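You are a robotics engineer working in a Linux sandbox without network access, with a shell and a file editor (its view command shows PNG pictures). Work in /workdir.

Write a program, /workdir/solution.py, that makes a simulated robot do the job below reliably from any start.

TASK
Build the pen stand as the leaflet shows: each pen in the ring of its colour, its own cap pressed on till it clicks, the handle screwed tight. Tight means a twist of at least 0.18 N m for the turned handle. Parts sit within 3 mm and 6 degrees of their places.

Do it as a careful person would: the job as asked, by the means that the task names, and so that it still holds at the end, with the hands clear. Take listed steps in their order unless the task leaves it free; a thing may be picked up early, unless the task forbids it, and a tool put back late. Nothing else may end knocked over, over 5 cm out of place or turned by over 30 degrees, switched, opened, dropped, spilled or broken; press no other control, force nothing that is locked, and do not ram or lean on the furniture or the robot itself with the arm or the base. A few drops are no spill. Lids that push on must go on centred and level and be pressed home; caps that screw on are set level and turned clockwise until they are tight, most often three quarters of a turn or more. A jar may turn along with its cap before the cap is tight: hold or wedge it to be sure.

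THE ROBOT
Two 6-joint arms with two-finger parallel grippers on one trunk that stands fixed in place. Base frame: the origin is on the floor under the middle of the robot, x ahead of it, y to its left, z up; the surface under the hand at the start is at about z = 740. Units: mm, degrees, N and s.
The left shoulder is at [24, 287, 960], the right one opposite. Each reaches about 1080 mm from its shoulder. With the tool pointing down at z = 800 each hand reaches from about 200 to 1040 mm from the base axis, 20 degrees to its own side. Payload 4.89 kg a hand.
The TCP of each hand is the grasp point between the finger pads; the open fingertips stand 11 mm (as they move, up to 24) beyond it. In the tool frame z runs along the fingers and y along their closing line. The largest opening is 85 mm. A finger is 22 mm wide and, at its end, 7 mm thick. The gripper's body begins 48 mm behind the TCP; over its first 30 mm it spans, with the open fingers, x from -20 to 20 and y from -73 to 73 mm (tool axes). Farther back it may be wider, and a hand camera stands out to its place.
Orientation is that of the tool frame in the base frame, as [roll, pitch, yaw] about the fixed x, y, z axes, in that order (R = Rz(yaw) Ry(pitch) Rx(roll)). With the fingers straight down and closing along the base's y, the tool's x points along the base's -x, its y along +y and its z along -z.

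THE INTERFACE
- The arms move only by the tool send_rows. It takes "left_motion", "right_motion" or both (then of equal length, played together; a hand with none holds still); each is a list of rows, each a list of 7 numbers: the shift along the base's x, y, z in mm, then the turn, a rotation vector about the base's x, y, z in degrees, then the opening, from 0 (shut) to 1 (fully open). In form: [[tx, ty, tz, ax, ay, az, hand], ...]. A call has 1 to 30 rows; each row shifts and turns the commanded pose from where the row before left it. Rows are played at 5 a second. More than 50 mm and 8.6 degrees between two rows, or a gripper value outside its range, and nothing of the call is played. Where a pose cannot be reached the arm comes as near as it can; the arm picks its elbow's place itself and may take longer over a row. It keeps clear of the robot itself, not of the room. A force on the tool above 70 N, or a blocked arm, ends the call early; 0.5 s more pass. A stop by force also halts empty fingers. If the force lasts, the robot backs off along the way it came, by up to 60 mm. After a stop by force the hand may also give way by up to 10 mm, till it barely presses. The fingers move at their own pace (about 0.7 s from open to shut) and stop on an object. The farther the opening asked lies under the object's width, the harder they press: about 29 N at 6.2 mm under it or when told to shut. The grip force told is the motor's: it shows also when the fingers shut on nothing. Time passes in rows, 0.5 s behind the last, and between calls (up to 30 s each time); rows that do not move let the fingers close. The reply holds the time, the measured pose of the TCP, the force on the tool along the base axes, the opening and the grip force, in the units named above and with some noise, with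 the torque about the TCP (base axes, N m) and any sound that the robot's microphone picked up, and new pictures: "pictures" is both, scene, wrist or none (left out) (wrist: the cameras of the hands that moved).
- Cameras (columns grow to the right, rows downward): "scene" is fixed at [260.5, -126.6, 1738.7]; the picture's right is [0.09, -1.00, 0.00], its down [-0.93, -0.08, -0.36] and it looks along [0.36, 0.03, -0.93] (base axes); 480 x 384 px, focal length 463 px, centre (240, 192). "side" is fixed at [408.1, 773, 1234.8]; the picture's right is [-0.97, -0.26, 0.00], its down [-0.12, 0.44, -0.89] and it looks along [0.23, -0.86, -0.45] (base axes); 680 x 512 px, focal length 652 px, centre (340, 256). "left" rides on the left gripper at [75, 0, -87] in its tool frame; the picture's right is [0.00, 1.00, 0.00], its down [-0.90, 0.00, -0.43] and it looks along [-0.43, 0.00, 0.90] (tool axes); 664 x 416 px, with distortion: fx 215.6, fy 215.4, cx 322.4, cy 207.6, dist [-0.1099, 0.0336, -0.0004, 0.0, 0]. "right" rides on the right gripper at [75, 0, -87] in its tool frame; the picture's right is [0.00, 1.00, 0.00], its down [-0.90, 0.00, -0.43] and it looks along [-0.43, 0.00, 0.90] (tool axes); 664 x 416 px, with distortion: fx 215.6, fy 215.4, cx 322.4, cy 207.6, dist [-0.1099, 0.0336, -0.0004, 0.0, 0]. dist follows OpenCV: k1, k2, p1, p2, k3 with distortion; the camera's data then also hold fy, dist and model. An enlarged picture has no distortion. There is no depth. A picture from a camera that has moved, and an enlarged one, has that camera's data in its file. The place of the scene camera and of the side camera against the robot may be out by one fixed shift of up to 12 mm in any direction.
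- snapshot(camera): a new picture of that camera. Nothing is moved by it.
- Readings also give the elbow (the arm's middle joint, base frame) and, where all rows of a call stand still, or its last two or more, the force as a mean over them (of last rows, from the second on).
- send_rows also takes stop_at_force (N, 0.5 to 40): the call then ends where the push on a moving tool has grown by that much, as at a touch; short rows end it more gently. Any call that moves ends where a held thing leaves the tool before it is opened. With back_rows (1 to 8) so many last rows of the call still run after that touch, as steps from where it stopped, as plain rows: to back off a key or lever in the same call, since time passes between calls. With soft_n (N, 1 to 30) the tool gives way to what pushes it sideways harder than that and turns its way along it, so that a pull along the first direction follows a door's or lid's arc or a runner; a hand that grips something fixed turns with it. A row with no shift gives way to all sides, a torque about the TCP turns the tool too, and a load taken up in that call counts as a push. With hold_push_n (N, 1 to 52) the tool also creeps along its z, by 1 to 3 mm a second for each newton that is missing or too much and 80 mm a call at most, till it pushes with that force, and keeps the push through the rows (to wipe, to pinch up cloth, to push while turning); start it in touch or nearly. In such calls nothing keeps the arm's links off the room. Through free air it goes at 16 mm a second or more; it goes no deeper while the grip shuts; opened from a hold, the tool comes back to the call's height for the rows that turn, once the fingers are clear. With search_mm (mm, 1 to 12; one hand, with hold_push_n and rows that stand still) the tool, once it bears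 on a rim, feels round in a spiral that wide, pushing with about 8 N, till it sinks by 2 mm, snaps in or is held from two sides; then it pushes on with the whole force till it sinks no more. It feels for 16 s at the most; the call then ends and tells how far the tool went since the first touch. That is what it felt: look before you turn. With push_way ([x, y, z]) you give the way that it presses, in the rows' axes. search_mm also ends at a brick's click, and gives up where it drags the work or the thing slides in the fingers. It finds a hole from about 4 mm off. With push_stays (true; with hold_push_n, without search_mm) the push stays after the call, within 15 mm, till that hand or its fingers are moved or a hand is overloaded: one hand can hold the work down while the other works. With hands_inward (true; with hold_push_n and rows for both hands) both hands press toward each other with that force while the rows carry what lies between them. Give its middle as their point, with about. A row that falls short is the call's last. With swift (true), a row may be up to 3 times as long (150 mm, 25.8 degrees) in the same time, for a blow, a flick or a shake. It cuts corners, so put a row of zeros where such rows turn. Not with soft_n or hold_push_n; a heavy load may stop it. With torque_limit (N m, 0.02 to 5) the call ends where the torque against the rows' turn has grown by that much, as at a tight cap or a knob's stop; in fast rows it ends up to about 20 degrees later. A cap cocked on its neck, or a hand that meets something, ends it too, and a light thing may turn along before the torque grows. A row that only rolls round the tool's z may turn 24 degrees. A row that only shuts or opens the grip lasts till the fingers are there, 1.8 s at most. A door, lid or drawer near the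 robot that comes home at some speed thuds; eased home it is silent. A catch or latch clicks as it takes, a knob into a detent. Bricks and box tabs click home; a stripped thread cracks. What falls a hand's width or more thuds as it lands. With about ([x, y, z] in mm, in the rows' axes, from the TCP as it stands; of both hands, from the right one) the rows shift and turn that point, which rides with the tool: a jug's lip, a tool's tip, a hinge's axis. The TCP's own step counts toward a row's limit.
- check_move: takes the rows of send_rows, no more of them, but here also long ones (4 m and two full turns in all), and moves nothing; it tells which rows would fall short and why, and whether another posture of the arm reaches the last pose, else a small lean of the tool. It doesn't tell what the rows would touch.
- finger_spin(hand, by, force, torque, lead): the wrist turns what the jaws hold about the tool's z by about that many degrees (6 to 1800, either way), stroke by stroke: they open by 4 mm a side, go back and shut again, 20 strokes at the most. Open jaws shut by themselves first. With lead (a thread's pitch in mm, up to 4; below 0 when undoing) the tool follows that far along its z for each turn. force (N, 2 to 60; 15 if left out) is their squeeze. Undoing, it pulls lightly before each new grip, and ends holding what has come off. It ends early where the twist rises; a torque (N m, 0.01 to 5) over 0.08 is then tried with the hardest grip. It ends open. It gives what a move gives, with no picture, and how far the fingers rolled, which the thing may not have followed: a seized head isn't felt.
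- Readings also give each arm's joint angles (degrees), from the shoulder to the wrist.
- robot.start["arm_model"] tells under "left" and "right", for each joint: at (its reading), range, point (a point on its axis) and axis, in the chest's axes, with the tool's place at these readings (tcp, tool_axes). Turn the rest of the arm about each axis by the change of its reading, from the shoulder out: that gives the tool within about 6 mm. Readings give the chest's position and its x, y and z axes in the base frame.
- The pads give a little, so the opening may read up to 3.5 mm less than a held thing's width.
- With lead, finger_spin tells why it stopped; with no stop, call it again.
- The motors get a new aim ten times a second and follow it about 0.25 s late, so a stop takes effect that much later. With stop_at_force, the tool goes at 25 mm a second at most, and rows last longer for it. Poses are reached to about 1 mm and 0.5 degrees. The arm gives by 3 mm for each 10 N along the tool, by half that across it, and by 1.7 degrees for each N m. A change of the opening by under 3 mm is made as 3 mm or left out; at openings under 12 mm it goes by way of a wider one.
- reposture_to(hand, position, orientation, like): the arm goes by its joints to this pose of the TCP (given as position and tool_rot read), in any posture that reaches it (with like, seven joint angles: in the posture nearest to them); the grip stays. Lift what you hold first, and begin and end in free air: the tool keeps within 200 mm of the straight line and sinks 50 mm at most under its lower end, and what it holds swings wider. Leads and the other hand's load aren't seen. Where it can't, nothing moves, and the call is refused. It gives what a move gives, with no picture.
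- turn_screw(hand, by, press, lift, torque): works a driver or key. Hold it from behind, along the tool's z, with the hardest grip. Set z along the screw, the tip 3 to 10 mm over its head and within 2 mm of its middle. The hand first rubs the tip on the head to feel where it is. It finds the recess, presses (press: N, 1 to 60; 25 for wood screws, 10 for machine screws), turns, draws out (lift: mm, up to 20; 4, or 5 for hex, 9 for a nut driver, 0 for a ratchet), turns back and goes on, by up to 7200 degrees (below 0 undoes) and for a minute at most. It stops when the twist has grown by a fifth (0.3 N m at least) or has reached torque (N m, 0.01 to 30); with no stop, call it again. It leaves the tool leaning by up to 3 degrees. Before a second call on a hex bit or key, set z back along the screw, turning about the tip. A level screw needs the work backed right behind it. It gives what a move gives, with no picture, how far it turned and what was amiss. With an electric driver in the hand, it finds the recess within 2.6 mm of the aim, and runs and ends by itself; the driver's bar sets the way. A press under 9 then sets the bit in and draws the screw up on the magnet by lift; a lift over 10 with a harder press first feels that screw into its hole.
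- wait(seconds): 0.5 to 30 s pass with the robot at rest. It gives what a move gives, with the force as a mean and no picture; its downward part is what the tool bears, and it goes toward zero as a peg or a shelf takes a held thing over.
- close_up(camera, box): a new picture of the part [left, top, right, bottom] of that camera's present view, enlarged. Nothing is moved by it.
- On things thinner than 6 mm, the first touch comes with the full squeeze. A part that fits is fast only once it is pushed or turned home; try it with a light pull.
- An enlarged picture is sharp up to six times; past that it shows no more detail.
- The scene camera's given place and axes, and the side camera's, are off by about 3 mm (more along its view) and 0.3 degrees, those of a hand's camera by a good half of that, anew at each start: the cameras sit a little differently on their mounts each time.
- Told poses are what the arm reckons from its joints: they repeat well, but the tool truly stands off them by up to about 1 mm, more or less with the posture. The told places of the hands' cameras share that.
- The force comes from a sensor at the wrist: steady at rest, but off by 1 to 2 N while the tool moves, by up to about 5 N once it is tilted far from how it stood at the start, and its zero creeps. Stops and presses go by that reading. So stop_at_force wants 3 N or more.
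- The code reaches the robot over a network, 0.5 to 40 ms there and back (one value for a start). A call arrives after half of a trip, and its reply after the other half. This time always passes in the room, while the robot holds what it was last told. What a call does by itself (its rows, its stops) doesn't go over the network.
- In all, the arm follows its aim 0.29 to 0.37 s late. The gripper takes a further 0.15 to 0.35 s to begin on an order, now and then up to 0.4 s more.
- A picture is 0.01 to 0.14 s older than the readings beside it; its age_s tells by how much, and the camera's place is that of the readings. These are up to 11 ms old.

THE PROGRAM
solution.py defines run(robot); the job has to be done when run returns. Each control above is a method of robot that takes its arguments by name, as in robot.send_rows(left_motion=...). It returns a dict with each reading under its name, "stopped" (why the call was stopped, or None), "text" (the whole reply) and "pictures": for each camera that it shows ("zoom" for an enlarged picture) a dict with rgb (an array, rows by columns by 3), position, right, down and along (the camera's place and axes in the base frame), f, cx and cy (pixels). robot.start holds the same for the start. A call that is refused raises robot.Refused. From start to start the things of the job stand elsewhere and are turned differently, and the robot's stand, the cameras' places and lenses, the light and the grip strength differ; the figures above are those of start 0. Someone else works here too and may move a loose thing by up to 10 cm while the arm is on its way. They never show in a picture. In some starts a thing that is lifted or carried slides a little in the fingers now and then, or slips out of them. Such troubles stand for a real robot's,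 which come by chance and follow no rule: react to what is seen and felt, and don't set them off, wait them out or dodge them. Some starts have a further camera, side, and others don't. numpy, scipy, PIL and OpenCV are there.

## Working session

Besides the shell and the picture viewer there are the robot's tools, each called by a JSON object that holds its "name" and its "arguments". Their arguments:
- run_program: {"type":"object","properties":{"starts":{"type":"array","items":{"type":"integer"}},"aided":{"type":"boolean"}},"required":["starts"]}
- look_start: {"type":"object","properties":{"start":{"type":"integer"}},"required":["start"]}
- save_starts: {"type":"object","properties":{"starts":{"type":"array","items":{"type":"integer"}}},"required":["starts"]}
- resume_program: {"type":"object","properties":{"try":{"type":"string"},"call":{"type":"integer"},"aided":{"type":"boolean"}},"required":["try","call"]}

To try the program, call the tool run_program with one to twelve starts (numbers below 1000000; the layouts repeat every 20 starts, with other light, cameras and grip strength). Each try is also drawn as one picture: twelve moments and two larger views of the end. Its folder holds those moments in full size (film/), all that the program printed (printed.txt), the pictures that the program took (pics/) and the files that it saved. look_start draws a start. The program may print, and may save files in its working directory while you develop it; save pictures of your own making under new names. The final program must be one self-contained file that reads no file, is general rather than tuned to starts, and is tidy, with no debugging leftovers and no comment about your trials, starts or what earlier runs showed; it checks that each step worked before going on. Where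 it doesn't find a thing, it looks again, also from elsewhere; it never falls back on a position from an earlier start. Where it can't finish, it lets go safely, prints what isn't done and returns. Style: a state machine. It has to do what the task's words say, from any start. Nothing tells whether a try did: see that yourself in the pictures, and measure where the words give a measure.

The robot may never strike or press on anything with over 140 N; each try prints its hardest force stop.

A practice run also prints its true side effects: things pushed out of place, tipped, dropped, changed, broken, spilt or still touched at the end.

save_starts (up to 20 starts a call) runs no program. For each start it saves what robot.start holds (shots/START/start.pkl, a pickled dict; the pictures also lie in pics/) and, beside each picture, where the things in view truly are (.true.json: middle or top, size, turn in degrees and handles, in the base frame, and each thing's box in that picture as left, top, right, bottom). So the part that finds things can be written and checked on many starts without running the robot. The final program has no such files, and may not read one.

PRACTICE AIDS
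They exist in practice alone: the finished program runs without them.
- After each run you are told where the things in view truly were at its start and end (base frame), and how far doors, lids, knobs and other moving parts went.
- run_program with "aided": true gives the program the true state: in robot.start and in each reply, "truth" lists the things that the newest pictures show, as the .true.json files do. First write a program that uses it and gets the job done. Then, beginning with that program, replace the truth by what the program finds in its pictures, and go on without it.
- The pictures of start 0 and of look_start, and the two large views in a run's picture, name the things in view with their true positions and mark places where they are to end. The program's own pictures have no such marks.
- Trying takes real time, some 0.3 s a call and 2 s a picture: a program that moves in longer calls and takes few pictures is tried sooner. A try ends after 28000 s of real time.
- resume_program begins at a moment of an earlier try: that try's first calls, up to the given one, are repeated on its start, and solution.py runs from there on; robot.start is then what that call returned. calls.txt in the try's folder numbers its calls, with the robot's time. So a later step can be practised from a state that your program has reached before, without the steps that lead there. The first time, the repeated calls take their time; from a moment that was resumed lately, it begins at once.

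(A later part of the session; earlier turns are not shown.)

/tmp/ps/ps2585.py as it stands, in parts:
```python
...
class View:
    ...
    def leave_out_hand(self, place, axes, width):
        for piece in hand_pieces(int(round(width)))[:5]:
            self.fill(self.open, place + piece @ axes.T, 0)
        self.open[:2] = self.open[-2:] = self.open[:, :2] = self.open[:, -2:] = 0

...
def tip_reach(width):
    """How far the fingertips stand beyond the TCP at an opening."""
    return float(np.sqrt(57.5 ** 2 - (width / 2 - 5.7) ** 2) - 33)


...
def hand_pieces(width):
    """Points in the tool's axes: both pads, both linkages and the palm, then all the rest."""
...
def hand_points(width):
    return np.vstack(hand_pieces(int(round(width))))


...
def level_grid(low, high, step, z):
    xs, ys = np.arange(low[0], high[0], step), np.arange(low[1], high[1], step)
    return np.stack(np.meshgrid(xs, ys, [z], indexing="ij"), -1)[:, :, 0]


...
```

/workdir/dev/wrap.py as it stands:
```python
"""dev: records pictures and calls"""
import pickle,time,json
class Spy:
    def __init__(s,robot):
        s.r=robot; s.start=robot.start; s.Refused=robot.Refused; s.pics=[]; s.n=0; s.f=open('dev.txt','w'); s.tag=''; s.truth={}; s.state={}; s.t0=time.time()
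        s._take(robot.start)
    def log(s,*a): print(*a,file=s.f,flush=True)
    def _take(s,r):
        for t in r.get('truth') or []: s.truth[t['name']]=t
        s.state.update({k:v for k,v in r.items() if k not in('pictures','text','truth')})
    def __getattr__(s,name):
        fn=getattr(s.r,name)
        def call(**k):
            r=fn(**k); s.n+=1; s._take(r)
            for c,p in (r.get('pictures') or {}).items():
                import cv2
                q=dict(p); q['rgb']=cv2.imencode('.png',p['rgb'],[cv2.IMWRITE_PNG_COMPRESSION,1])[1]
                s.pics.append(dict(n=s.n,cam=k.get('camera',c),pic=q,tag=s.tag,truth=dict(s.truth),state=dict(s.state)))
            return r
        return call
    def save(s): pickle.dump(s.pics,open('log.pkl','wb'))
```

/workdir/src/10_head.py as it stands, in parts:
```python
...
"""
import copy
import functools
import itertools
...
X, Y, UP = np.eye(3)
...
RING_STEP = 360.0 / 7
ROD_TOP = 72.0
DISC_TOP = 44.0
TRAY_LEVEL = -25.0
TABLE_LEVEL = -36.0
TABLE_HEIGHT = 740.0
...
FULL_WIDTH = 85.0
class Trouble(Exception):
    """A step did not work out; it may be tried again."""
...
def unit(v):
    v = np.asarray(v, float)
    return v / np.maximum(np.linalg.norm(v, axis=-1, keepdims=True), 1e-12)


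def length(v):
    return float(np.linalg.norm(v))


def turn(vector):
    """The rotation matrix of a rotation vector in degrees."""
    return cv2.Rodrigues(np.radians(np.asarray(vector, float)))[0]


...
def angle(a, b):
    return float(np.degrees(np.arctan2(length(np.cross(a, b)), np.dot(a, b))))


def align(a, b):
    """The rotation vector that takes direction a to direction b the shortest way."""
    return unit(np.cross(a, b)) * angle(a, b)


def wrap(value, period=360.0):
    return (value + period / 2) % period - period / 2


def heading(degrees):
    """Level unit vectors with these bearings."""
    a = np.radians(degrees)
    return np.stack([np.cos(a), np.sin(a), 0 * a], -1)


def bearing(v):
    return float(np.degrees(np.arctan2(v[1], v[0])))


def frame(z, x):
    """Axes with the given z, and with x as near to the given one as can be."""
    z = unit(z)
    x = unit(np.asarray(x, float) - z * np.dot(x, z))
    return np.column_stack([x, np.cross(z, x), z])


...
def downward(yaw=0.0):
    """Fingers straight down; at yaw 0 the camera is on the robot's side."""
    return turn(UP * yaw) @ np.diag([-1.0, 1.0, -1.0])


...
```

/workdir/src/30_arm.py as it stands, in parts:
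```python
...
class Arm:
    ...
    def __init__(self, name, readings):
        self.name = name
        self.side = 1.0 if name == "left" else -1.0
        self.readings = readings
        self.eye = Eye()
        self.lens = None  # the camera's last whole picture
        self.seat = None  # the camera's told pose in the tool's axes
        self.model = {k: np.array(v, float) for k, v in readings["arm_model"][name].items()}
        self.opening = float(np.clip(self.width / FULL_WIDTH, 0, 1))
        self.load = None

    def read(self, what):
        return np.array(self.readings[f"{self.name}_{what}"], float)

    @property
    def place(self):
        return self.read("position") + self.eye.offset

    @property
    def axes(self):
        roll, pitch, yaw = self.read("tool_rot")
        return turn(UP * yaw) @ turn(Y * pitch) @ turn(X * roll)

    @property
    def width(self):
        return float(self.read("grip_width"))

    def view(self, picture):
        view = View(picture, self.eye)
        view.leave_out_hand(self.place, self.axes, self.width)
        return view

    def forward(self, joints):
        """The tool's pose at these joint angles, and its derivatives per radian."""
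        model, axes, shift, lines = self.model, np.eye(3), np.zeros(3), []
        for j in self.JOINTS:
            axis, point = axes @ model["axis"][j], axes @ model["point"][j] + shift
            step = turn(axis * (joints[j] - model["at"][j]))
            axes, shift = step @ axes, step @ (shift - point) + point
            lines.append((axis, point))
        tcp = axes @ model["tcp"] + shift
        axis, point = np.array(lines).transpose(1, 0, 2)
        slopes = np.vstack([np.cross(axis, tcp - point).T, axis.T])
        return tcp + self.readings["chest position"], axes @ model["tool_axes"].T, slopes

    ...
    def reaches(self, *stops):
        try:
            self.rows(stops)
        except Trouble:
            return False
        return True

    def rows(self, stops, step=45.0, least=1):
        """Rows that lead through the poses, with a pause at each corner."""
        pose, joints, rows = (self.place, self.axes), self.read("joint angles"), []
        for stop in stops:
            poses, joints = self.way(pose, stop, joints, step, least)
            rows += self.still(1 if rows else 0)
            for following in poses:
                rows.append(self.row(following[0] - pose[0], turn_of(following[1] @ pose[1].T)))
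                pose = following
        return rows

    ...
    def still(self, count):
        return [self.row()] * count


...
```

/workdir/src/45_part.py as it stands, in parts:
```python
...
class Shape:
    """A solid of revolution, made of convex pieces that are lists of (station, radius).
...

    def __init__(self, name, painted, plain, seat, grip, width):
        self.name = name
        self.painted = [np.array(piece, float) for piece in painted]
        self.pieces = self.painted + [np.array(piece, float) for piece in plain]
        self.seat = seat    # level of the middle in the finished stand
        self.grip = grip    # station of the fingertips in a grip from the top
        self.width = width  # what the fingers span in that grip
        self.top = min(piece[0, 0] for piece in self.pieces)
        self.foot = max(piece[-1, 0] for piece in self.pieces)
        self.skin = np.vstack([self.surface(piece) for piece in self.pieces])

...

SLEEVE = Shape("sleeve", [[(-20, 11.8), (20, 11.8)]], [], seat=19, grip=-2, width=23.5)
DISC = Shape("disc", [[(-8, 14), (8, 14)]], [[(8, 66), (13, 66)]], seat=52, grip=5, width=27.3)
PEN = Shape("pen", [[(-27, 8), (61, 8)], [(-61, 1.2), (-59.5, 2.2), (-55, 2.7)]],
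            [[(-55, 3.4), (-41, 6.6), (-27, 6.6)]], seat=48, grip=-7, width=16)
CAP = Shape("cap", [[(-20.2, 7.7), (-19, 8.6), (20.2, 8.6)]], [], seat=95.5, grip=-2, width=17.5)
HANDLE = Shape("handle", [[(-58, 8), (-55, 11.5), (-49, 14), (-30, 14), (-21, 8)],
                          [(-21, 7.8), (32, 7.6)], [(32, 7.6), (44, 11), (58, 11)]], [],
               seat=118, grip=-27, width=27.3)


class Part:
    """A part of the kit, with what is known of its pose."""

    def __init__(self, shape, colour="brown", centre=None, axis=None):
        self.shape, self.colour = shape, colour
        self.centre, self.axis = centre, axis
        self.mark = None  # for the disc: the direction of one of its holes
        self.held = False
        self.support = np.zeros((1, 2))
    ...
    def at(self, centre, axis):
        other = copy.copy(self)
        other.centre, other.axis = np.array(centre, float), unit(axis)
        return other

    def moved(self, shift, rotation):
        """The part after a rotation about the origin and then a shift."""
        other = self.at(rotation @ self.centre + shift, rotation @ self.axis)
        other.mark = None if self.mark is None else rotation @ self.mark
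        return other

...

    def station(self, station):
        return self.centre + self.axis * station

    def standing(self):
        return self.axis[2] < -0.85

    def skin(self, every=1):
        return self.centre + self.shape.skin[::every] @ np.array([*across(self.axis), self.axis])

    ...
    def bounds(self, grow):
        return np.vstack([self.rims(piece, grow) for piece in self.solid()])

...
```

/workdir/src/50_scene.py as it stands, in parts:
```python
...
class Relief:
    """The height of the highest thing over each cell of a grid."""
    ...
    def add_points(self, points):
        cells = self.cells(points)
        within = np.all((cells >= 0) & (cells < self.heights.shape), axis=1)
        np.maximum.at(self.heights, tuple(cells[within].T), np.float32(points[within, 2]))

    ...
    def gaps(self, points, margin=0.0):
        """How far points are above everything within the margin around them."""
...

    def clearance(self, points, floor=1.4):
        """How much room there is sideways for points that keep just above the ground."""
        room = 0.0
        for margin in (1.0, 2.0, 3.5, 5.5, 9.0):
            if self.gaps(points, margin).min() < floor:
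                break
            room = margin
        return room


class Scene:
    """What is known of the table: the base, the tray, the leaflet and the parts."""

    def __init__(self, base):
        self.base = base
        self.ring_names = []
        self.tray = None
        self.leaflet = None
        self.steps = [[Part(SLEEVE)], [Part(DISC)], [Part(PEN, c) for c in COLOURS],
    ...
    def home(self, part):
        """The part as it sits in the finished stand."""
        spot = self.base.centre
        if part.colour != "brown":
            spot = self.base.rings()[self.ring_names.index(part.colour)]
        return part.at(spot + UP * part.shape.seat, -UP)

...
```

```bash
cd /workdir; python - <<'E'
import re
p='src/45_part.py'; s=open(p).read()
s=s.replace('''    def __init__(self, name, painted, plain, seat, grip, width):''','''    def __init__(self, name, painted, plain, seat, entry, grip, hold, width):''')
s=s.replace('''        self.grip = grip    # station of the fingertips in a grip from the top
        self.width = width  # what the fingers span in that grip
''','''        self.entry = entry  # level of the first thing that the foot meets on its way there
        self.hold = hold    # station of the pads' middle in a grip from the side
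        self.grip = grip    # station of the fingertips in a grip from the top
        self.width = width  # what the fingers span in that grip
''')
a=s.index('SLEEVE = Shape'); b=s.index('class Part:')
s=s[:a]+'''SLEEVE = Shape("sleeve", [[(-20, 11.8), (20, 11.8)]], [],
               seat=19, entry=ROD_TOP, hold=11, grip=-2, width=23.5)
DISC = Shape("disc", [[(-8, 14), (8, 14)]], [[(8, 66), (13, 66)]],
             seat=52, entry=ROD_TOP, hold=0, grip=4, width=27.3)
PEN = Shape("pen", [[(-27, 8), (61, 8)], [(-61, 1.2), (-59.5, 2.2), (-55, 2.7)]],
            [[(-55, 3.4), (-41, 6.6), (-27, 6.6)]],
            seat=48, entry=DISC_TOP, hold=12, grip=-7, width=16)
CAP = Shape("cap", [[(-20.2, 7.7), (-19, 8.6), (20.2, 8.6)]], [],
            seat=95.5, entry=NIB_TOP, hold=11, grip=-2, width=17.5)
HANDLE = Shape("handle", [[(-58, 8), (-55, 11.5), (-49, 14), (-30, 14), (-21, 8)],
                          [(-21, 7.8), (32, 7.6)], [(32, 7.6), (44, 11), (58, 11)]], [],
               seat=118, entry=ROD_TOP, hold=0, grip=-27, width=27.3)


'''+s[b:]
s=s.replace('''    def station(self, station):
        return self.centre + self.axis * station
''','''    def reversed(self):
        return self.at(self.centre, -self.axis)

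    def station(self, station):
        return self.centre + self.axis * station
''')
open(p,'w').write(s)
p='src/10_head.py'; s=open(p).read()
s=s.replace("DISC_TOP = 44.0\n","DISC_TOP = 44.0\nNIB_TOP = 109.0\n").replace("import copy\n","import collections\nimport copy\n")
open(p,'w').write(s)
p='src/30_arm.py'; s=open(p).read()
s=s.replace('''        self.load = None

''','''        self.load = None  # the part that it holds, in the tool's axes

''',1)
s=s.replace('''    def view(self, picture):''','''    @property
    def pose(self):
        return self.place, self.axes

    def take(self, part):
        """Notes that the hand holds a part which is at this pose."""
        self.load = part.moved(-self.place @ self.axes, self.axes.T)

    def held(self):
        return self.load.moved(*self.pose)

    def body(self):
        """Points of the hand and its load, in the tool's axes."""
        if self.load is not None:
            return np.vstack([hand_points(self.width), self.load.skin(23)])
        return np.vstack([hand_points(self.width), hand_points(self.opening * FULL_WIDTH)])

    def view(self, picture):''')
s=s.replace("view.leave_out_hand(self.place, self.axes, self.width)","view.leave_out_hand(*self.pose, self.width)")
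s=s.replace('(self.place, self.axes), self.read("joint angles"), []','self.pose, self.read("joint angles"), []')
s=s.replace("rows += self.still(1 if rows else 0)","rows += self.still(2 if rows else 0)")
open(p,'w').write(s)
E
cat > src/60_plan.py <<'E'


# ------------------------------------------------------------------ planning

# What it counts against a grip to open less wide, and to have less room about the hand.
SLACK_COSTS = {6.0: 0.0, 4.0: 0.8, 2.5: 2.5, 1.5: 5.0}
ROOM_COSTS = {9.0: 0.0, 5.5: 0.5, 3.5: 1.5, 2.0: 4.0, 1.0: 8.0, 0.0: np.inf}
EASY = 5.0


def backed(pose, distance):
    """A pose of the tool, drawn back along the fingers."""
    return pose[0] - pose[1][:, 2] * distance, pose[1]


def raised(pose, height):
    return pose[0] + UP * height, pose[1]


class Grasp:
    """A way to take a part: the hand's pose, what the fingers span and how far they open."""

    def __init__(self, cost, part, tip, axes, width):
        self.cost, self.part, self.width, self.opening = cost, part, width, width
        self.pose = tip - axes[:, 2] * tip_reach(width), axes

    def lead(self):
        """From how far back the hand comes in along its fingers."""
        return float(np.max((self.pose[0] - self.part.bounds(0)) @ self.pose[1][:, 2])
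                     + tip_reach(self.width) + 14)

    def room(self, relief):
        axes = self.pose[1]
        closing = [hand_pieces(int(round(width)))[side] for side in (0, 1)
                   for width in (self.width, (self.width + self.opening) / 2)]
        points = self.pose[0] + np.vstack([hand_points(self.opening), *closing]) @ axes.T
        room = relief.clearance(points)
        if room and axes[2, 2] > -0.995:
            for distance in np.linspace(0, self.lead(), 5)[1:]:
                room = min(room, relief.clearance(points - axes[:, 2] * distance))
        return room


def top_grasps(part):
    """Grips along a standing part."""
    for yaw, rise in itertools.product(range(-165, 166, 15), (0, 5)):
        axes = frame(part.axis, -heading(float(yaw)))
        tip = part.station(part.shape.grip - rise)
        yield Grasp(abs(yaw) / 90 + rise / 2, part, tip, axes, part.shape.width)


def side_grasps(part):
    """Grips across a part that leave its top end free for the other hand."""
    if abs(part.axis[2]) > 0.85:
        ways = [(0, down, -45 * np.sign(part.axis[2])) for down in heading(np.arange(0, 360, 30))]
    else:
        down = frame(part.axis, -UP)[:, 0]
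        ways = [(abs(roll) / 10 + abs(pitch) / 15, turn(part.axis * roll) @ down, pitch)
                for roll in (0, -8, 8, -16, 16, -25, 25) for pitch in (0, -10, 10, -20, -30)]
    radius = part.shape.radius(part.shape.hold)
    for (cost, down, pitch), flip in itertools.product(ways, (1, -1)):
        z = down * np.cos(np.radians(pitch)) + part.axis * np.sin(np.radians(pitch))
        axes = frame(z, flip * part.axis)
        cost += angle(z, -UP) / 25 + 0.3 * (1 + axes[0, 0])
        for shift, (depth, shallow) in itertools.product(
                (0, 3, -3, 6, -6, 9), ((0.7, 0), (0.45, 0.8), (0.25, 3))):
            tip = part.station(part.shape.hold + shift) + z * depth * radius
            yield Grasp(cost + abs(shift) / 4 + shallow, part, tip, axes, 2 * radius)


def end_grasps(part):
    """Grips on both ends of a short lying part."""
    down = frame(part.axis, -UP)[:, 0]
    for roll, flip, shift, depth in itertools.product(
            (0, -15, 15, -30, 30), (1, -1), (0, -7, 7), (6, 3, 0)):
        z = turn(part.axis * roll) @ down
        axes = frame(z, flip * np.cross(part.axis, z))
        cost = 1.5 + abs(roll) / 15 + abs(shift) / 4 + (6 - depth) / 3 + 0.3 * (1 + axes[0, 0])
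        tip = part.centre + z * depth + axes[:, 0] * shift
        yield Grasp(cost, part, tip, axes, part.shape.foot - part.shape.top)


def grasps(part, shifting):
    """The grips that serve to fit a part, or those that serve to shift it."""
    if part.shape is SLEEVE and part.axis[2] > 0:
        part = part.reversed()
    if part.shape is DISC or part.standing():
        return list(top_grasps(part))
    if part.axis[2] > 0.85:
        return list(side_grasps(part)) if shifting else []
    found = list(side_grasps(part))
    if part.shape is SLEEVE or part.shape is CAP and shifting:
        found += side_grasps(part.reversed())
    if part.shape in (SLEEVE, CAP) and shifting:
        found += end_grasps(part)
    return found


class Planner:
    """Works out poses and ways from what is known of the scene. It moves nothing."""

    MARGIN = 14.0

    def __init__(self, rig, scene):
        self.rig, self.scene = rig, scene

    def park_pose(self, arm):
        """Aside from the work, with the stand in the camera's view."""
        place = self.scene.base.centre + [-10, 280 * arm.side, 215]
        return place, turn(-X * arm.side * 25) @ downward()

    def apart(self, arm, pose):
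        """Whether the hand at this pose would be well clear of the other one."""
        other = self.rig.other(arm)
        mine = pose[0] + arm.body()[::17] @ pose[1].T
        theirs = other.place + other.body()[::17] @ other.axes.T
        return np.linalg.norm(mine[:, None] - theirs, axis=-1).min() > 70

    def lack(self, relief, points):
        """How much higher points have to be to pass safely."""
        return self.MARGIN - float(relief.gaps(points, self.MARGIN).min())

    def route(self, arm, goal):
        """The corners of a safe way to a pose: up, across and down, as far as is needed."""
        start, body = arm.pose, arm.body()
        poses = [start] + arm.way(start, goal, arm.read("joint angles"), 12)[0]
        relief = self.scene.relief([start[0], goal[0]], 330, 4.0, self.scene.others())
        lacks = [(self.lack(relief, place + body @ axes.T), place[2]) for place, axes in poses]
        level = max((lack + z for lack, z in lacks if lack > 0), default=0)
        return [raised(pose, level - pose[0][2]) for pose in (start, goal)
                if level > pose[0][2] + 1]

    def look_poses(self, arm, part):
        """Poses for slanting views of a part, the best pair first."""
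        others = self.scene.others(part)
        relief = self.scene.relief(part.centre, 420, 3.0, others)
        sights = part.bounds(0)[::5]
        sights = sights[sights[:, 2] >= part.centre[2] - 1]
        hand = self.scene.relief(part.centre, 420, 4.0, others + [part])
        slant = 0.85 if part.shape is PEN else 0.6
        first = bearing(part.axis) if abs(part.axis[2]) < 0.85 else 0.0
        options = []
        for offset, cost in itertools.chain(zip((38, -38, 142, -142), itertools.repeat(0)),
                                            zip((75, -75, 105, -105), itertools.repeat(0.6))):
            way = unit(UP + slant * heading(first + offset))
            poses = []
            for yaw, distance in itertools.product((0, 80, -80), (155, 185, 220, 260, 300)):
                axes = turn(align(-UP, -way)) @ downward(yaw)
                camera = part.centre + way * distance
                place = camera - axes @ arm.seat[0]
                if self.lack(hand, place + arm.body() @ axes.T) < 0:
                    lines = sights + (camera - sights) * np.linspace(0.02, 0.8, 50)[:, None, None]
                    hidden = np.mean(relief.gaps(lines).min(0) < 0)
                    poses.append((cost + 4 * hidden + distance / 100 + abs(yaw) / 200, place, axes))
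            for total, *pose in sorted(poses, key=lambda p: p[0])[:4]:
                if self.apart(arm, pose) and arm.reaches(pose):
                    options.append((total + 0.4 * way[0], way, tuple(pose)))
                    break
        if len(options) < 2:
            raise Trouble(f"there is no place to look at the {part} from")
        options.sort(key=lambda option: option[0])
        pair = min(itertools.combinations(range(len(options)), 2), key=lambda ij: (
            options[ij[0]][0] + options[ij[1]][0]
            + self.pair_cost(part, options[ij[0]][1], options[ij[1]][1])))
        order = [*pair, *(i for i in range(len(options)) if i not in pair)]
        return [options[i][2] for i in order]

    @staticmethod
    def pair_cost(part, first, second):
        """What counts against two views that are too alike to tell how far the part is."""
        baseline = length(np.cross(first - second, part.axis))
        both_ends = (first @ part.axis) * (second @ part.axis) < 0
        return 8 * max(0.6 - baseline, 0) + (0 if both_ends or part.shape is not CAP else 0.5)

    def best_grasp(self, part, obstacles, shifting=False, arm=None, good=0.0):
        """The easiest grip on a part, or the first good one, or None."""
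        relief = self.scene.relief(part.centre, 260, 1.0, obstacles)
        best, least = None, np.inf
        for grasp in sorted(grasps(part, shifting), key=lambda g: g.cost):
            if least <= max(grasp.cost, good):
                break
            option = None
            for slack, extra in SLACK_COSTS.items():
                if grasp.cost + extra < (option.cost if option else least):
                    trial = copy.copy(grasp)
                    trial.opening = grasp.width + 2 * slack
                    trial.cost += extra + ROOM_COSTS[trial.room(relief)]
                    if trial.cost < (option.cost if option else least):
                        option = trial
            if option and (arm is None or arm.reaches(backed(option.pose, 100), option.pose)):
                best, least = option, option.cost
        return best

    def grasp_cost(self, part, obstacles, shifting=False):
        """How hard a part is to take among these obstacles."""
        obstacles = [p for p in obstacles if p is not part]
        grasp = self.best_grasp(part, obstacles, shifting, good=EASY / 2)
        if grasp is None:
            return np.inf
        spine = part.centre + part.axis * np.linspace(part.shape.top, part.shape.foot, 30)[:, None]
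        above = Relief(spine, 10, 1.0, 0.0)
        for other in obstacles:
            above.add_points(other.skin())
        return grasp.cost + 10 * (above.gaps(spine[3:-3], 2.0).min() < 0)

    def with_stand_full(self):
        """The pens and caps as they will stand, and the other parts as they lie now."""
        full = [self.scene.home(p) for p in self.scene.parts if p.shape is not HANDLE]
        return full, [p for p in self.scene.others(*self.scene.done) if p.shape in (CAP, HANDLE)]

    def hemmed_in(self):
        """The parts that could not be taken well with the stand full, and their neighbours."""
        full, left = self.with_stand_full()
        while True:
            free = [p for p in left if (p.shape is CAP or len(left) == 1)
                    and self.grasp_cost(p, full + left) < EASY]
            if not free:
                break
            left = [p for p in left if p not in free]
        return [p for p in left if p.shape is CAP or self.grasp_cost(p, full) >= EASY
                or any(length(p.centre - q.centre) < 85 for q in left if q is not p)]

    def free_pose(self, arm, part):
        """A pose that sets the load down where it is in no way and easy to take again."""
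        full, lying = self.with_stand_full()
        load, present = arm.held(), self.scene.others(part)
        upright = arm.load.axis[2] > 0.85
        spots = level_grid((-170, -330), (130, 340), 20, TABLE_LEVEL).reshape(-1, 3)
        spots += self.scene.base.centre
        relief = self.scene.relief(spots, 330, 2.0, present)
        options = []
        for spot in spots[(spots[:, 1] - self.scene.base.centre[1]) * arm.side > 0]:
            reach = 14 + (max(p[:, 1].max() for p in part.shape.pieces) if upright
                          else part.shape.foot)
            ground = -relief.gaps(level_grid(spot - reach, spot + reach, 3, 0))
            if np.ptp(ground) < 1 and ground.max() < self.scene.level(TRAY_LEVEL) + 2:
                near = max(170 - length((spot - self.scene.base.centre)[:2]), 0)
                options.append((length(spot - load.centre) + 3 * near, spot[:2], ground.max()))
        level = turn(align(load.axis, -UP if upright else load.axis * [1, 1, 0])) @ arm.axes
        for _, spot, ground in sorted(options, key=lambda option: option[0]):
            for spin in (0, 45, -45, 90, -90):
                axes = turn(UP * spin) @ level
                points = np.vstack([arm.load.skin(), hand_points(arm.width)]) @ axes.T
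                place = np.append(spot - (axes @ arm.load.centre)[:2], ground - points[:, 2].min())
                hand = place + UP * 2 + hand_points(arm.width + 16) @ axes.T
                there = arm.load.moved(place, axes)
                if (relief.clearance(hand) > 5 and arm.reaches(raised((place, axes), 60))
                        and self.grasp_cost(there, [p for p in full + lying if p is not part]
                                            if part.shape in (CAP, HANDLE) else present) < EASY):
                    return place, axes
        raise Trouble(f"there is no free spot for the {part}")

    def taking_pose(self, giver, part):
        """Where the other hand grips, along the part, what the giver holds out to it."""
        pads = giver.place + hand_pieces(int(round(giver.width)))[0] @ giver.axes.T
        stations = (pads - part.centre) @ part.axis
        aside = np.abs((pads - part.centre) @ np.cross(part.axis, giver.axes[:, 1]))
        station = min(part.shape.grip, stations[aside < part.shape.width / 2 + 12].min() - 2)
        if station < part.shape.grip - 10:
            raise Trouble(f"too little of the {part} is free to take it over")
        axes = frame(part.axis, giver.axes[:, 1] * -np.sign(giver.axes[0, 1]))
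        return backed((part.station(station), axes), tip_reach(part.shape.width))

    def giving_pose(self, giver):
        """Where the giver holds its load out: low over the table, in front of the tray."""
        load, taker, base = giver.load, self.rig.other(giver), self.scene.base.centre
        axes = frame(-UP, Y * giver.side) @ frame(UP + load.axis, load.axis - UP).T
        relief = self.scene.relief(base - X * 190, 420, 4.0, self.scene.others())
        options = []
        for x, y in itertools.product((-190, -160, -220, -130), (0, -50, 50)):
            place = base + [x, y, TABLE_LEVEL] - axes @ load.centre
            part = load.moved(place, axes)
            taking = backed((part.station(load.shape.grip), frame(part.axis, -X)), 24)
            points = np.vstack([place + giver.body() @ axes.T,
                                taking[0] + hand_points(50) @ taking[1].T])
            for extra in (4, 50):
                height = self.lack(relief, points) + extra
                cost = height + abs(x + 190) / 2 + abs(y) / 4
                options.append((cost, raised((place, axes), height), raised(taking, height)))
        for _, giving, taking in sorted(options, key=lambda option: option[0]):
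            if (giver.reaches(raised(giving, 100), giving, backed(giving, 60))
                    and taker.reaches(backed(taking, 70), taking)):
                return giving
        raise Trouble("the hands cannot meet")

    def seat_pose(self, arm, part, yaw):
        """The pose of the hand that has its load at the part's place in the stand."""
        axes = downward(yaw) @ turn(align(arm.load.axis, UP))
        if arm.load.mark is not None:
            spin = wrap(self.scene.base.phase - bearing(axes @ arm.load.mark), RING_STEP)
            axes = turn(UP * spin) @ axes
        return self.scene.home(part).centre - axes @ arm.load.centre, axes

    def seat_yaw(self, arm, part):
        """The yaw of the hand that leaves it most room at the part's place."""
        around = [p for p in self.scene.others() if p.colour != part.colour or p.shape is not PEN]
        relief = self.scene.relief(self.scene.base.centre, 300, 1.5, around)
        best, least = None, np.inf
        for yaw in sorted(range(-120, 121, 10), key=abs):
            pose = self.seat_pose(arm, part, yaw)
            points = pose[0] + np.vstack([hand_points(arm.width + w) for w in (0, 12)]) @ pose[1].T
            cost = abs(yaw) / 120 + ROOM_COSTS[relief.clearance(points)]
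            if cost < least and arm.reaches(raised(pose, 120), pose):
                best, least = yaw, cost
        if best is None:
            raise Trouble(f"the hand has no room at the place of the {part}")
        return best
E
python - <<'E'
p='/workdir/src/50_scene.py'; s=open(p).read()
old=s[s.index('    def clearance(self, points, floor=1.4):'):s.index('class Scene:')]
new='''    def clearance(self, points):
        """How much room there is about points whose lowest may keep just above the ground."""
        room, rise = 0.0, 0.3 * (points[:, 2] - points[:, 2].min())
        for margin in (1.0, 2.0, 3.5, 5.5, 9.0):
            if np.any(self.gaps(points, margin) < 1.4 + np.minimum(rise, margin)):
                break
            room = margin
        return room


'''
s=s.replace(old,new); open(p,'w').write(s)
E
```

```text
(no output)
```

```bash
cd /workdir/runs; for r in 012 013 014; do echo == $r; sed 's/stopped in row [0-9]* (\(left\|right\) hand): the force on the tool changed.*got/STOPF/; s/.size.: \[[^]]*\],//g' ${r}_start0/dev.txt | tail -22 | cut -c1-260; done
```

```text
== 012
23 -135.2 [-0.05, -0.06, 0.27] 933.7 4.5 []
24 -138.1 [0.03, -0.04, 0.33] 933.6 4.3 []
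25 -144.4 [0.0, -0.03, 0.32] 933.6 3.9 []
26 -150.2 [-0.06, -0.04, 0.24] 933.4 4.3 []
27 -156.2 [-0.02, -0.09, 0.18] 933.2 4.1 []
28 -162.7 [-0.03, -0.06, 0.1] 933.1 3.3 []
29 -168.3 [-0.05, -0.11, 0.28] 932.6 3.3 []
30 -174.3 [0.0, -0.09, 0.32] 932.5 2.9 []
31 -174.8 [0.0, -0.05, 0.31] 932.5 3.1 ['left hand out of reach, approached as far as the arm can: row 1 (row 1: joint 6 at its end (1 is at the shoulder); short by 1.0 mm and 5.0 degrees)']
32 -175.3 [-0.13, 0.03, 0.08] 932.7 3.2 ['left hand out of reach, approached as far as the arm can: row 1 (row 1: joint 6 at its end (1 is at the shoulder); short by 1.0 mm and 6.0 degrees)']
33 -175.5 [-0.23, -0.05, 0.07] 932.9 3.2 ['left hand out of reach, approached as far as the arm can: row 1 (row 1: joint 6 at its end (1 is at the shoulder); short by 1.0 mm and 6.0 degrees)']
34 -175.5 [-0.18, -0.07, 0.03] 933.1 3.2 ['left hand out of reach, approached as far as the arm can: row 1 (row 1: joint 6 at its end (1 is at the shoulder); short by 1.0 mm and 6.0 degrees)']
35 -175.5 [-0.18, 0.0, 0.0] 933.7 4.9 ['left hand out of reach, approached as far as the arm can: row 1 (row 1: joint 6 at its end (1 is at the shoulder); short by 1.0 mm and 6.0 degrees)']
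36 -175.2 [0.01, -0.07, -0.01] 934.3 6.3 ['left hand out of reach, approached as far as the arm can: row 1 (row 1: joint 6 at its end (1 is at the shoulder); short by 1.0 mm and 6.0 degrees)']
37 -175.6 [0.05, -0.27, 0.02] 934.4 6.8 ['left hand out of reach, approached as far as the arm can: row 1 (row 1: joint 6 at its end (1 is at the shoulder); short by 1.0 mm and 6.0 degrees)']
38 -175.4 [0.12, -0.05, -0.06] 934.9 7.8 ['left hand out of reach, approached as far as the arm can: row 1 (row 1: joint 6 at its end (1 is at the shoulder); short by 1.0 mm and 6.0 degrees)']
39 -175.2 [0.14, -0.21, -0.03] 935.1 6.6 ['left hand out of reach, approached as far as the arm can: row 1 (row 1: joint 6 at its end (1 is at the shoulder); short by 1.0 mm and 6.0 degrees)']
40 -175.1 [0.03, -0.21, -0.02] 935.3 9.0 ['left hand out of reach, approached as far as the arm can: row 1 (row 1: joint 6 at its end (1 is at the shoulder); short by 1.0 mm and 6.0 degrees)']
41 -175.4 [0.01, -0.28, -0.01] 935.6 8.5 ['left hand out of reach, approached as far as the arm can: row 1 (row 1: joint 6 at its end (1 is at the shoulder); short by 1.0 mm and 6.0 degrees)']
42 -175.3 [0.09, -0.26, -0.01] 936.0 9.0 ['left hand out of reach, approached as far as the arm can: row 1 (row 1: joint 6 at its end (1 is at the shoulder); short by 1.0 mm and 6.0 degrees)']
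43 -175.3 [0.15, -0.26, -0.03] 936.0 8.7 ['left hand out of reach, approached as far as the arm can: row 1 (row 1: joint 6 at its end (1 is at the shoulder); short by 1.0 mm and 6.0 degrees)']
44 -175.5 [0.07, -0.23, -0.04] 936.5 10.7 ['left hand out of reach, approached as far as the arm can: row 1 (row 1: joint 6 at its end (1 is at the shoulder); short by 1.0 mm and 6.0 degrees)']
== 013
    [[695.0, -41.0, 824.0], -91.0, [599.0, -19.0, 824.0], -79.0]
9 -93.3 0.17 935.7 8.2 []
10 -96.4 0.21 935.7 8.2 []
    [[695.0, -41.0, 824.0], -91.0, [599.0, -19.0, 824.0], -79.0]
11 -99.3 0.22 935.5 8.4 []
12 -102.3 0.31 935.4 8.5 []
    [[695.0, -41.0, 824.0], -91.0, [599.0, -18.0, 824.0], -80.0]
13 -105.3 0.3 935.4 8.1 []
14 -108.4 0.29 935.3 8.3 []
    [[695.0, -41.0, 824.0], -92.0, [600.0, -18.0, 824.0], -80.0]
15 -111.2 0.31 935.1 7.7 []
16 -114.4 0.24 934.8 6.5 []
17 -117.2 0.27 934.5 6.0 []
    [[696.0, -41.0, 824.0], -92.0, [600.0, -17.0, 824.0], -80.0]
18 -120.4 0.21 934.3 6.0 []
19 -123.5 0.21 934.1 5.9 []
20 -126.4 0.2 934.0 4.7 []
    [[696.0, -41.0, 824.0], -92.0, [600.0, -17.0, 824.0], -80.0]
21 -129.5 0.15 933.8 4.2 []
22 -132.4 0.13 933.7 3.8 []
23 -135.3 0.23 933.7 4.3 []
    [[696.0, -41.0, 824.0], -92.0, [600.0, -17.0, 824.0], -80.0]
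== 014
turn l t 257.6 [649.6, -20.7, 954.9] [-179.8, -0.3, 165.1] F [-3.4, -4.0, 9.3] T [-0.23, 0.03, 0.02] w 27.3 28.6 q7 11.3 dt 3.8
    [[696.0, -42.0, 824.0], -90.0, [600.0, -22.0, 824.0], -78.0]
spin l t 323.1 [650.2, -20.8, 952.1] [179.8, -0.1, 4.6] F [-0.7, 0.8, 0.5] T [-0.1, -0.12, -0.01] w 40.8 0.1 q7 -149.1 dt 50.9 fingers rolled: 1060.0 strokes: 7
    [[696.0, -41.0, 824.0], -90.0, [600.0, -22.0, 824.0], -78.0]
spin l t 360.5 [649.9, -20.8, 952.1] [-179.9, 0.5, 169.8] F [-0.7, 0.2, 0.1] T [-0.02, -0.07, -0.02] w 41.1 0.0 q7 16.1 dt 27.4 fingers rolled: 227.0 strokes: 4 stopped: the twist at the wrist rose to the torque asked for
    [[696.0, -41.0, 824.0], -90.0, [600.0, -22.0, 824.0], -78.0]
grip l t 361.8 [649.9, -20.8, 952.2] [-179.9, 0.5, 169.8] F [-0.7, 0.2, 0.4] T [-0.04, -0.07, -0.03] w 27.3 28.7 q7 16.1 dt 0.8
0 15.6 0.26 952.2 0.3 []
1 14.7 0.26 952.2 0.3 []
2 13.7 0.29 952.2 0.2 []
3 12.7 0.31 952.2 0.4 []
4 11.7 0.35 952.2 0.1 []
5 10.7 0.33 952.2 0.2 []
6 9.7 0.27 952.2 0.0 []
7 8.6 0.27 952.2 0.0 []
    [[696.0, -41.0, 824.0], -90.0, [600.0, -22.0, 824.0], -78.0]
```

```bash
cd /workdir/runs; sed 's/stopped in row [0-9]* (\(left\|right\) hand): the force on the tool changed.*got/STOPF/; s/.size.: \[[^]]*\],//g' 014_start0/dev.txt | head -n -17 | tail -12 | cut -c1-260; echo; grep -h "snap" 0*/dev.txt | head -5 | cut -c1-300; grep -h -B3 -A2 "snap" 01[01]*/dev.txt | head -20 | cut -c1-200; tail -14 014_start0/calls.txt | cut -c1-150; ls 014_start0
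```

```text
push 20 l t 244.3 [600.8, -20.3, 898.0] [-179.7, 0.6, 179.8] F [-0.9, -0.1, 19.1] T [-0.1, -0.02, -0.03] w 16.9 28.9 q7 27.8 dt 1.9 heard: snap
161 323.1 s finger_spin
162 323.1 s snapshot
163 360.5 s finger_spin
164 360.5 s snapshot
165 361.8 s send_rows
166 363.1 s send_rows
167 364.4 s send_rows
168 365.7 s send_rows
169 366.9 s send_rows
170 368.2 s send_rows
171 369.5 s send_rows
172 370.8 s send_rows
173 372.1 s send_rows
174 372.1 s snapshot
calls.txt
dev.txt
film
film.png
pics
printed.txt
solution.py
```

```bash
cd /workdir/runs; sed 's/stopped in row [0-9]* (\(left\|right\) hand): the force on the tool changed.*got/STOPF/; s/.size.: \[[^]]*\],//g' 014_start0/dev.txt | head -8 | cut -c1-260; echo; sed 's/stopped in row [0-9]* (\(left\|right\) hand): the force on the tool changed.*got/STOPF/; s/.size.: \[[^]]*\],//g' 011_start0/dev.txt | tail -24 | cut -c1-200; sed 's/stopped in row [0-9]* (\(left\|right\) hand): the force on the tool changed.*got/STOPF/; s/.size.: \[[^]]*\],//g' 012_start0/dev.txt | head -8 | cut -c1-200; cat 011_start0/solution.py | tail -32 | cut -c1-220
```

```text
turn l t 257.6 [649.6, -20.7, 954.9] [-179.8, -0.3, 165.1] F [-3.4, -4.0, 9.3] T [-0.23, 0.03, 0.02] w 27.3 28.6 q7 11.3 dt 3.8
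    [[696.0, -42.0, 824.0], -90.0, [600.0, -22.0, 824.0], -78.0]
spin l t 323.1 [650.2, -20.8, 952.1] [179.8, -0.1, 4.6] F [-0.7, 0.8, 0.5] T [-0.1, -0.12, -0.01] w 40.8 0.1 q7 -149.1 dt 50.9 fingers rolled: 1060.0 strokes: 7
    [[696.0, -41.0, 824.0], -90.0, [600.0, -22.0, 824.0], -78.0]
spin l t 360.5 [649.9, -20.8, 952.1] [-179.9, 0.5, 169.8] F [-0.7, 0.2, 0.1] T [-0.02, -0.07, -0.02] w 41.1 0.0 q7 16.1 dt 27.4 fingers rolled: 227.0 strokes: 4 stopped: the twist at the wrist rose to the torque asked for
    [[696.0, -41.0, 824.0], -90.0, [600.0, -22.0, 824.0], -78.0]
grip l t 361.8 [649.9, -20.8, 952.2] [-179.9, 0.5, 169.8] F [-0.7, 0.2, 0.4] T [-0.04, -0.07, -0.03] w 27.3 28.7 q7 16.1 dt 0.8
0 15.6 0.26 952.2 0.3 []

turn l t 256.6 [649.6, -21.1, 955.1] [-179.9, -0.4, -119.8] F [-3.7, -4.3, 8.5] T [-0.2, -0.03, 0.03] w 27.3 28.6 q7 86.3 dt 1.9
turn l t 258.3 [649.5, -20.6, 954.9] [-179.7, -0.2, 165.2] F [-3.5, -3.9, 8.2] T [0.0, -0.01, 0.02] w 27.3 28.8 q7 11.4 dt 2.0
turn l t 260.0 [649.9, -20.4, 954.8] [-179.9, 0.1, 90.3] F [-3.0, -1.4, 7.2] T [-0.08, 0.01, 0.03] w 27.3 29.6 q7 -63.6 dt 1.9
turn l t 261.7 [650.1, -20.1, 954.7] [179.6, 0.0, 15.1] F [-0.1, -3.9, 6.5] T [0.02, -0.01, 0.02] w 27.3 28.2 q7 -138.7 dt 2.0
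regrip l t 268.6 [649.1, -19.7, 951.0] [179.8, 0.0, -45.1] F [-2.4, -1.8, 0.6] T [-0.09, 0.0, 0.0] w 26.8 28.6 q7 161.1 dt 1.0
turn l t 270.5 [650.3, -19.3, 950.9] [-179.9, -0.2, -119.9] F [-1.0, -1.3, 8.3] T [0.02, -0.01, 0.02] w 26.8 28.7 q7 86.2 dt 2.0
turn l t 272.4 [651.2, -21.0, 950.6] [-179.8, 0.2, 165.2] F [1.3, -4.2, 7.3] T [-0.22, -0.19, 0.01] w 26.8 28.3 q7 11.4 dt 2.1
turn l t 274.2 [649.9, -21.4, 950.2] [-180.0, 0.4, 90.0] F [-2.7, -5.4, 9.9] T [-0.28, 0.03, 0.01] w 26.8 29.1 q7 -63.8 dt 2.3
turn l t 275.9 [649.0, -20.6, 950.0] [179.8, 0.1, 15.0] F [-5.8, -3.3, 8.7] T [0.02, 0.01, 0.01] w 26.8 28.5 q7 -138.8 dt 2.1
regrip l t 282.6 [649.3, -20.0, 946.1] [179.8, 0.0, -45.0] F [-2.5, -2.1, 0.2] T [-0.01, -0.04, -0.03] w 26.8 28.7 q7 161.2 dt 0.9
turn l t 284.3 [650.3, -19.7, 945.8] [179.9, -0.1, -119.7] F [0.0, -2.2, 7.7] T [0.02, 0.06, 0.02] w 26.8 29.2 q7 86.5 dt 2.3
turn l t 286.0 [650.7, -20.3, 946.0] [-179.8, 0.0, 165.2] F [-0.4, -3.8, 7.8] T [-0.07, 0.04, 0.02] w 26.8 28.9 q7 11.4 dt 2.4
turn l t 287.7 [650.1, -21.3, 945.5] [-180.0, 0.1, 90.4] F [-0.9, -4.7, 8.0] T [-0.17, 0.07, 0.01] w 26.8 28.5 q7 -63.4 dt 2.3
turn l t 289.4 [649.1, -20.6, 945.1] [179.8, 0.1, 15.4] F [-3.2, -3.2, 8.3] T [-0.04, 0.06, 0.02] w 26.8 29.4 q7 -138.4 dt 2.5
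regrip l t 296.7 [649.4, -19.8, 941.0] [179.8, 0.0, -45.1] F [-2.5, -1.8, 0.5] T [-0.04, -0.07, -0.02] w 26.8 29.3 q7 161.0 dt 1.6
turn l t 298.5 [650.4, -19.6, 940.8] [179.9, 0.0, -120.0] F [-0.7, -2.1, 7.9] T [0.01, 0.02, 0.01] w 26.8 29.4 q7 86.1 dt 2.7
turn l t 300.2 [650.8, -20.7, 940.4] [-180.0, 0.1, 165.2] F [2.4, -3.0, 7.5] T [-0.01, 0.04, 0.01] w 26.8 28.9 q7 11.5 dt 2.7
turn l t 301.8 [650.0, -21.3, 940.5] [180.0, 0.1, 90.3] F [-0.7, -4.5, 7.2] T [-0.24, 0.11, 0.02] w 26.8 28.8 q7 -63.4 dt 2.5
turn l t 303.5 [649.1, -20.6, 940.1] [179.8, 0.0, 15.2] F [-3.4, -3.5, 7.8] T [-0.02, 0.01, 0.01] w 26.8 28.4 q7 -138.6 dt 2.7
regrip l t 310.4 [649.3, -19.6, 936.3] [179.8, -0.1, -44.9] F [-2.9, -1.5, 0.5] T [-0.03, -0.13, -0.03] w 26.8 28.2 q7 161.3 dt 1.2
turn l t 312.1 [650.4, -19.5, 936.0] [179.9, 0.0, -119.7] F [-0.2, 0.1, 5.7] T [-0.01, -0.02, 0.02] w 26.8 28.6 q7 86.5 dt 2.5
turn l t 313.8 [650.9, -20.4, 935.9] [-180.0, 0.1, 165.5] F [2.4, -3.3, 7.5] T [0.02, 0.07, 0.01] w 26.8 28.8 q7 11.7 dt 2.6
turn l t 315.5 [649.8, -21.3, 935.6] [179.9, 0.1, 90.3] F [-1.7, -3.6, 7.7] T [-0.26, -0.01, 0.04] w 26.8 29.2 q7 -63.4 dt 2.4
turn l t 316.9 [649.8, -20.1, 934.9] [179.8, 0.2, 47.8] F [-1.4, 1.0, 0.4] T [-0.04, -0.13, -0.25] w 26.8 28.5 q7 -106.1 dt 1.8 stopped in row 5 (left hand): the torque grew by the amount asked; the c
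0 -66.6 [-0.25, 0.02, 0.03] 935.6 7.4 []
1 -69.7 [0.01, 0.04, 0.03] 935.6 8.3 []
2 -72.8 [-0.16, -0.04, 0.04] 935.6 7.9 []
3 -75.6 [-0.24, 0.01, 0.06] 935.6 7.6 []
4 -78.5 [-0.05, 0.02, 0.06] 935.6 7.9 []
5 -81.5 [0.03, -0.04, 0.09] 935.7 7.9 []
6 -84.3 [-0.24, -0.07, 0.11] 935.6 7.9 []
7 -87.3 [0.02, 0.03, 0.11] 935.7 8.2 []
import sys,pickle; sys.path.insert(0,'/workdir/dev')
from lib import *
def run(robot):
    st=pickle.load(open('/workdir/shots/0/start.pkl','rb')); robot.start['pictures']=st['pictures']
    g=Rig(robot); g.open['left']=0
    B=np.array([650,-20,775.]); off=np.array([-.2,.6,0])
    try:
        R=down(135)
        g.move('right',[650,-250,950],down(90),op=1)
        g.move('left',[450,20,1010],down(0))
        g.both((B+off+[0,0,235],R),([650,-190,850],frame([0,1,-1],[0,-1,-1]),1)); g.land('left',B+off+[0,0,205],R)
        g.zoom('right',B+[0,0,90],4,'handle above'); g.zoom('left',B+[0,0,130],3,'handle above')
        g.move('left',B+off+[0,0,170],R,stop_at_force=5); g.show('left','touch'); g.zoom('right',B+[0,0,70],6,'touch')
        r=g.call('send_rows',left_motion=[[0]*7]*4,hold_push_n=8); g.show('left','push'); g.zoom('right',B+[0,0,70],6,'push')
        for k in range(10):
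            for j in range(4):
                r=g.call('send_rows',left_motion=[[0,0,0,0,0,-15,0]]*5,hold_push_n=8,torque_limit=.3); g.show('left','turn')
                if r['stopped']: break
            if k<2 or r['stopped']: g.zoom('right',B+[0,0,70],6,'turned')
            if r['stopped']: break
            g.grip('left',.5); p,_=g.pose('left')
            g.call('send_rows',left_motion=[[0,0,0,0,0,20,.5]]*15); g.grip('left',0); g.show('left','regrip')
    finally: g.save()
```

```bash
cd /workdir/runs; sed 's/stopped in row [0-9]* (\(left\|right\) hand): the force on the tool changed.*got/STOPF/; s/.size.: \[[^]]*\],//g' 011_start0/dev.txt | head -3 | cut -c1-200;  grep -h "handle" 010_start0/solution.py | head -5 | cut -c1-250; grep -h "^touch\|^push" 0{08,09,10}*/dev.txt | sed 's/stopped in row [0-9]* (\(left\|right\) hand): the force on the tool changed.*got/STOPF/' | cut -c1-160 | head -20
```

```text
touch l t 253.3 [650.2, -19.1, 962.8] [179.8, -0.3, -45.0] F [-1.1, 0.1, -0.2] T [0.01, -0.14, -0.01] w 27.3 29.0 q7 161.1 dt 0.9 STOPF
push l t 254.9 [649.9, -20.8, 955.4] [179.8, -0.6, -45.1] F [-1.3, -4.2, 11.4] T [-0.11, -0.1, -0.02] w 27.3 28.3 q7 161.1 dt 1.1
turn l t 256.6 [649.6, -21.1, 955.1] [-179.9, -0.4, -119.8] F [-3.7, -4.3, 8.5] T [-0.2, -0.03, 0.03] w 27.3 28.6 q7 86.3 dt 1.9
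    # handle: centre of the shaft
    handover(P,15.5+1.3,0,753.5,.42,.6,59-22+23,'handle')
    g.zoom('right',B+[0,0,90],4,'handle above')
touch l t 240.5 [600.5, -19.8, 899.7] [-180.0, 0.3, 179.8] F [-0.5, 0.5, 2.1] T [-0.09, -0.04, -0.01] w 17.2 28.8 q7 27.9 dt 1.8 STOPF
push 10 l t 242.4 [601.0, -19.9, 899.3] [-179.9, 0.4, 179.8] F [-0.8, 0.6, 9.2] T [-0.11, -0.02, -0.02] w 17.2 29.1 q7 27.8 dt 1.9
push 20 l t 244.3 [600.8, -20.3, 898.0] [-179.7, 0.6, 179.8] F [-0.9, -0.1, 19.1] T [-0.1, -0.02, -0.03] w 16.9 28.9 q7 27.8 dt 1.9 heard: snap
push 30 l t 246.2 [601.7, -20.2, 890.5] [-179.6, 1.0, 179.8] F [0.1, 0.1, 23.8] T [-0.14, -0.14, -0.01] w 16.9 28.7 q7 27.8 dt 2.0
touch l t 279.1 [650.0, -19.3, 944.6] [180.0, 0.0, -179.9] F [-0.3, 0.6, 0.9] T [-0.09, -0.05, 0.0] w 0.0 21.9 q7 26.3 dt 0.6
```

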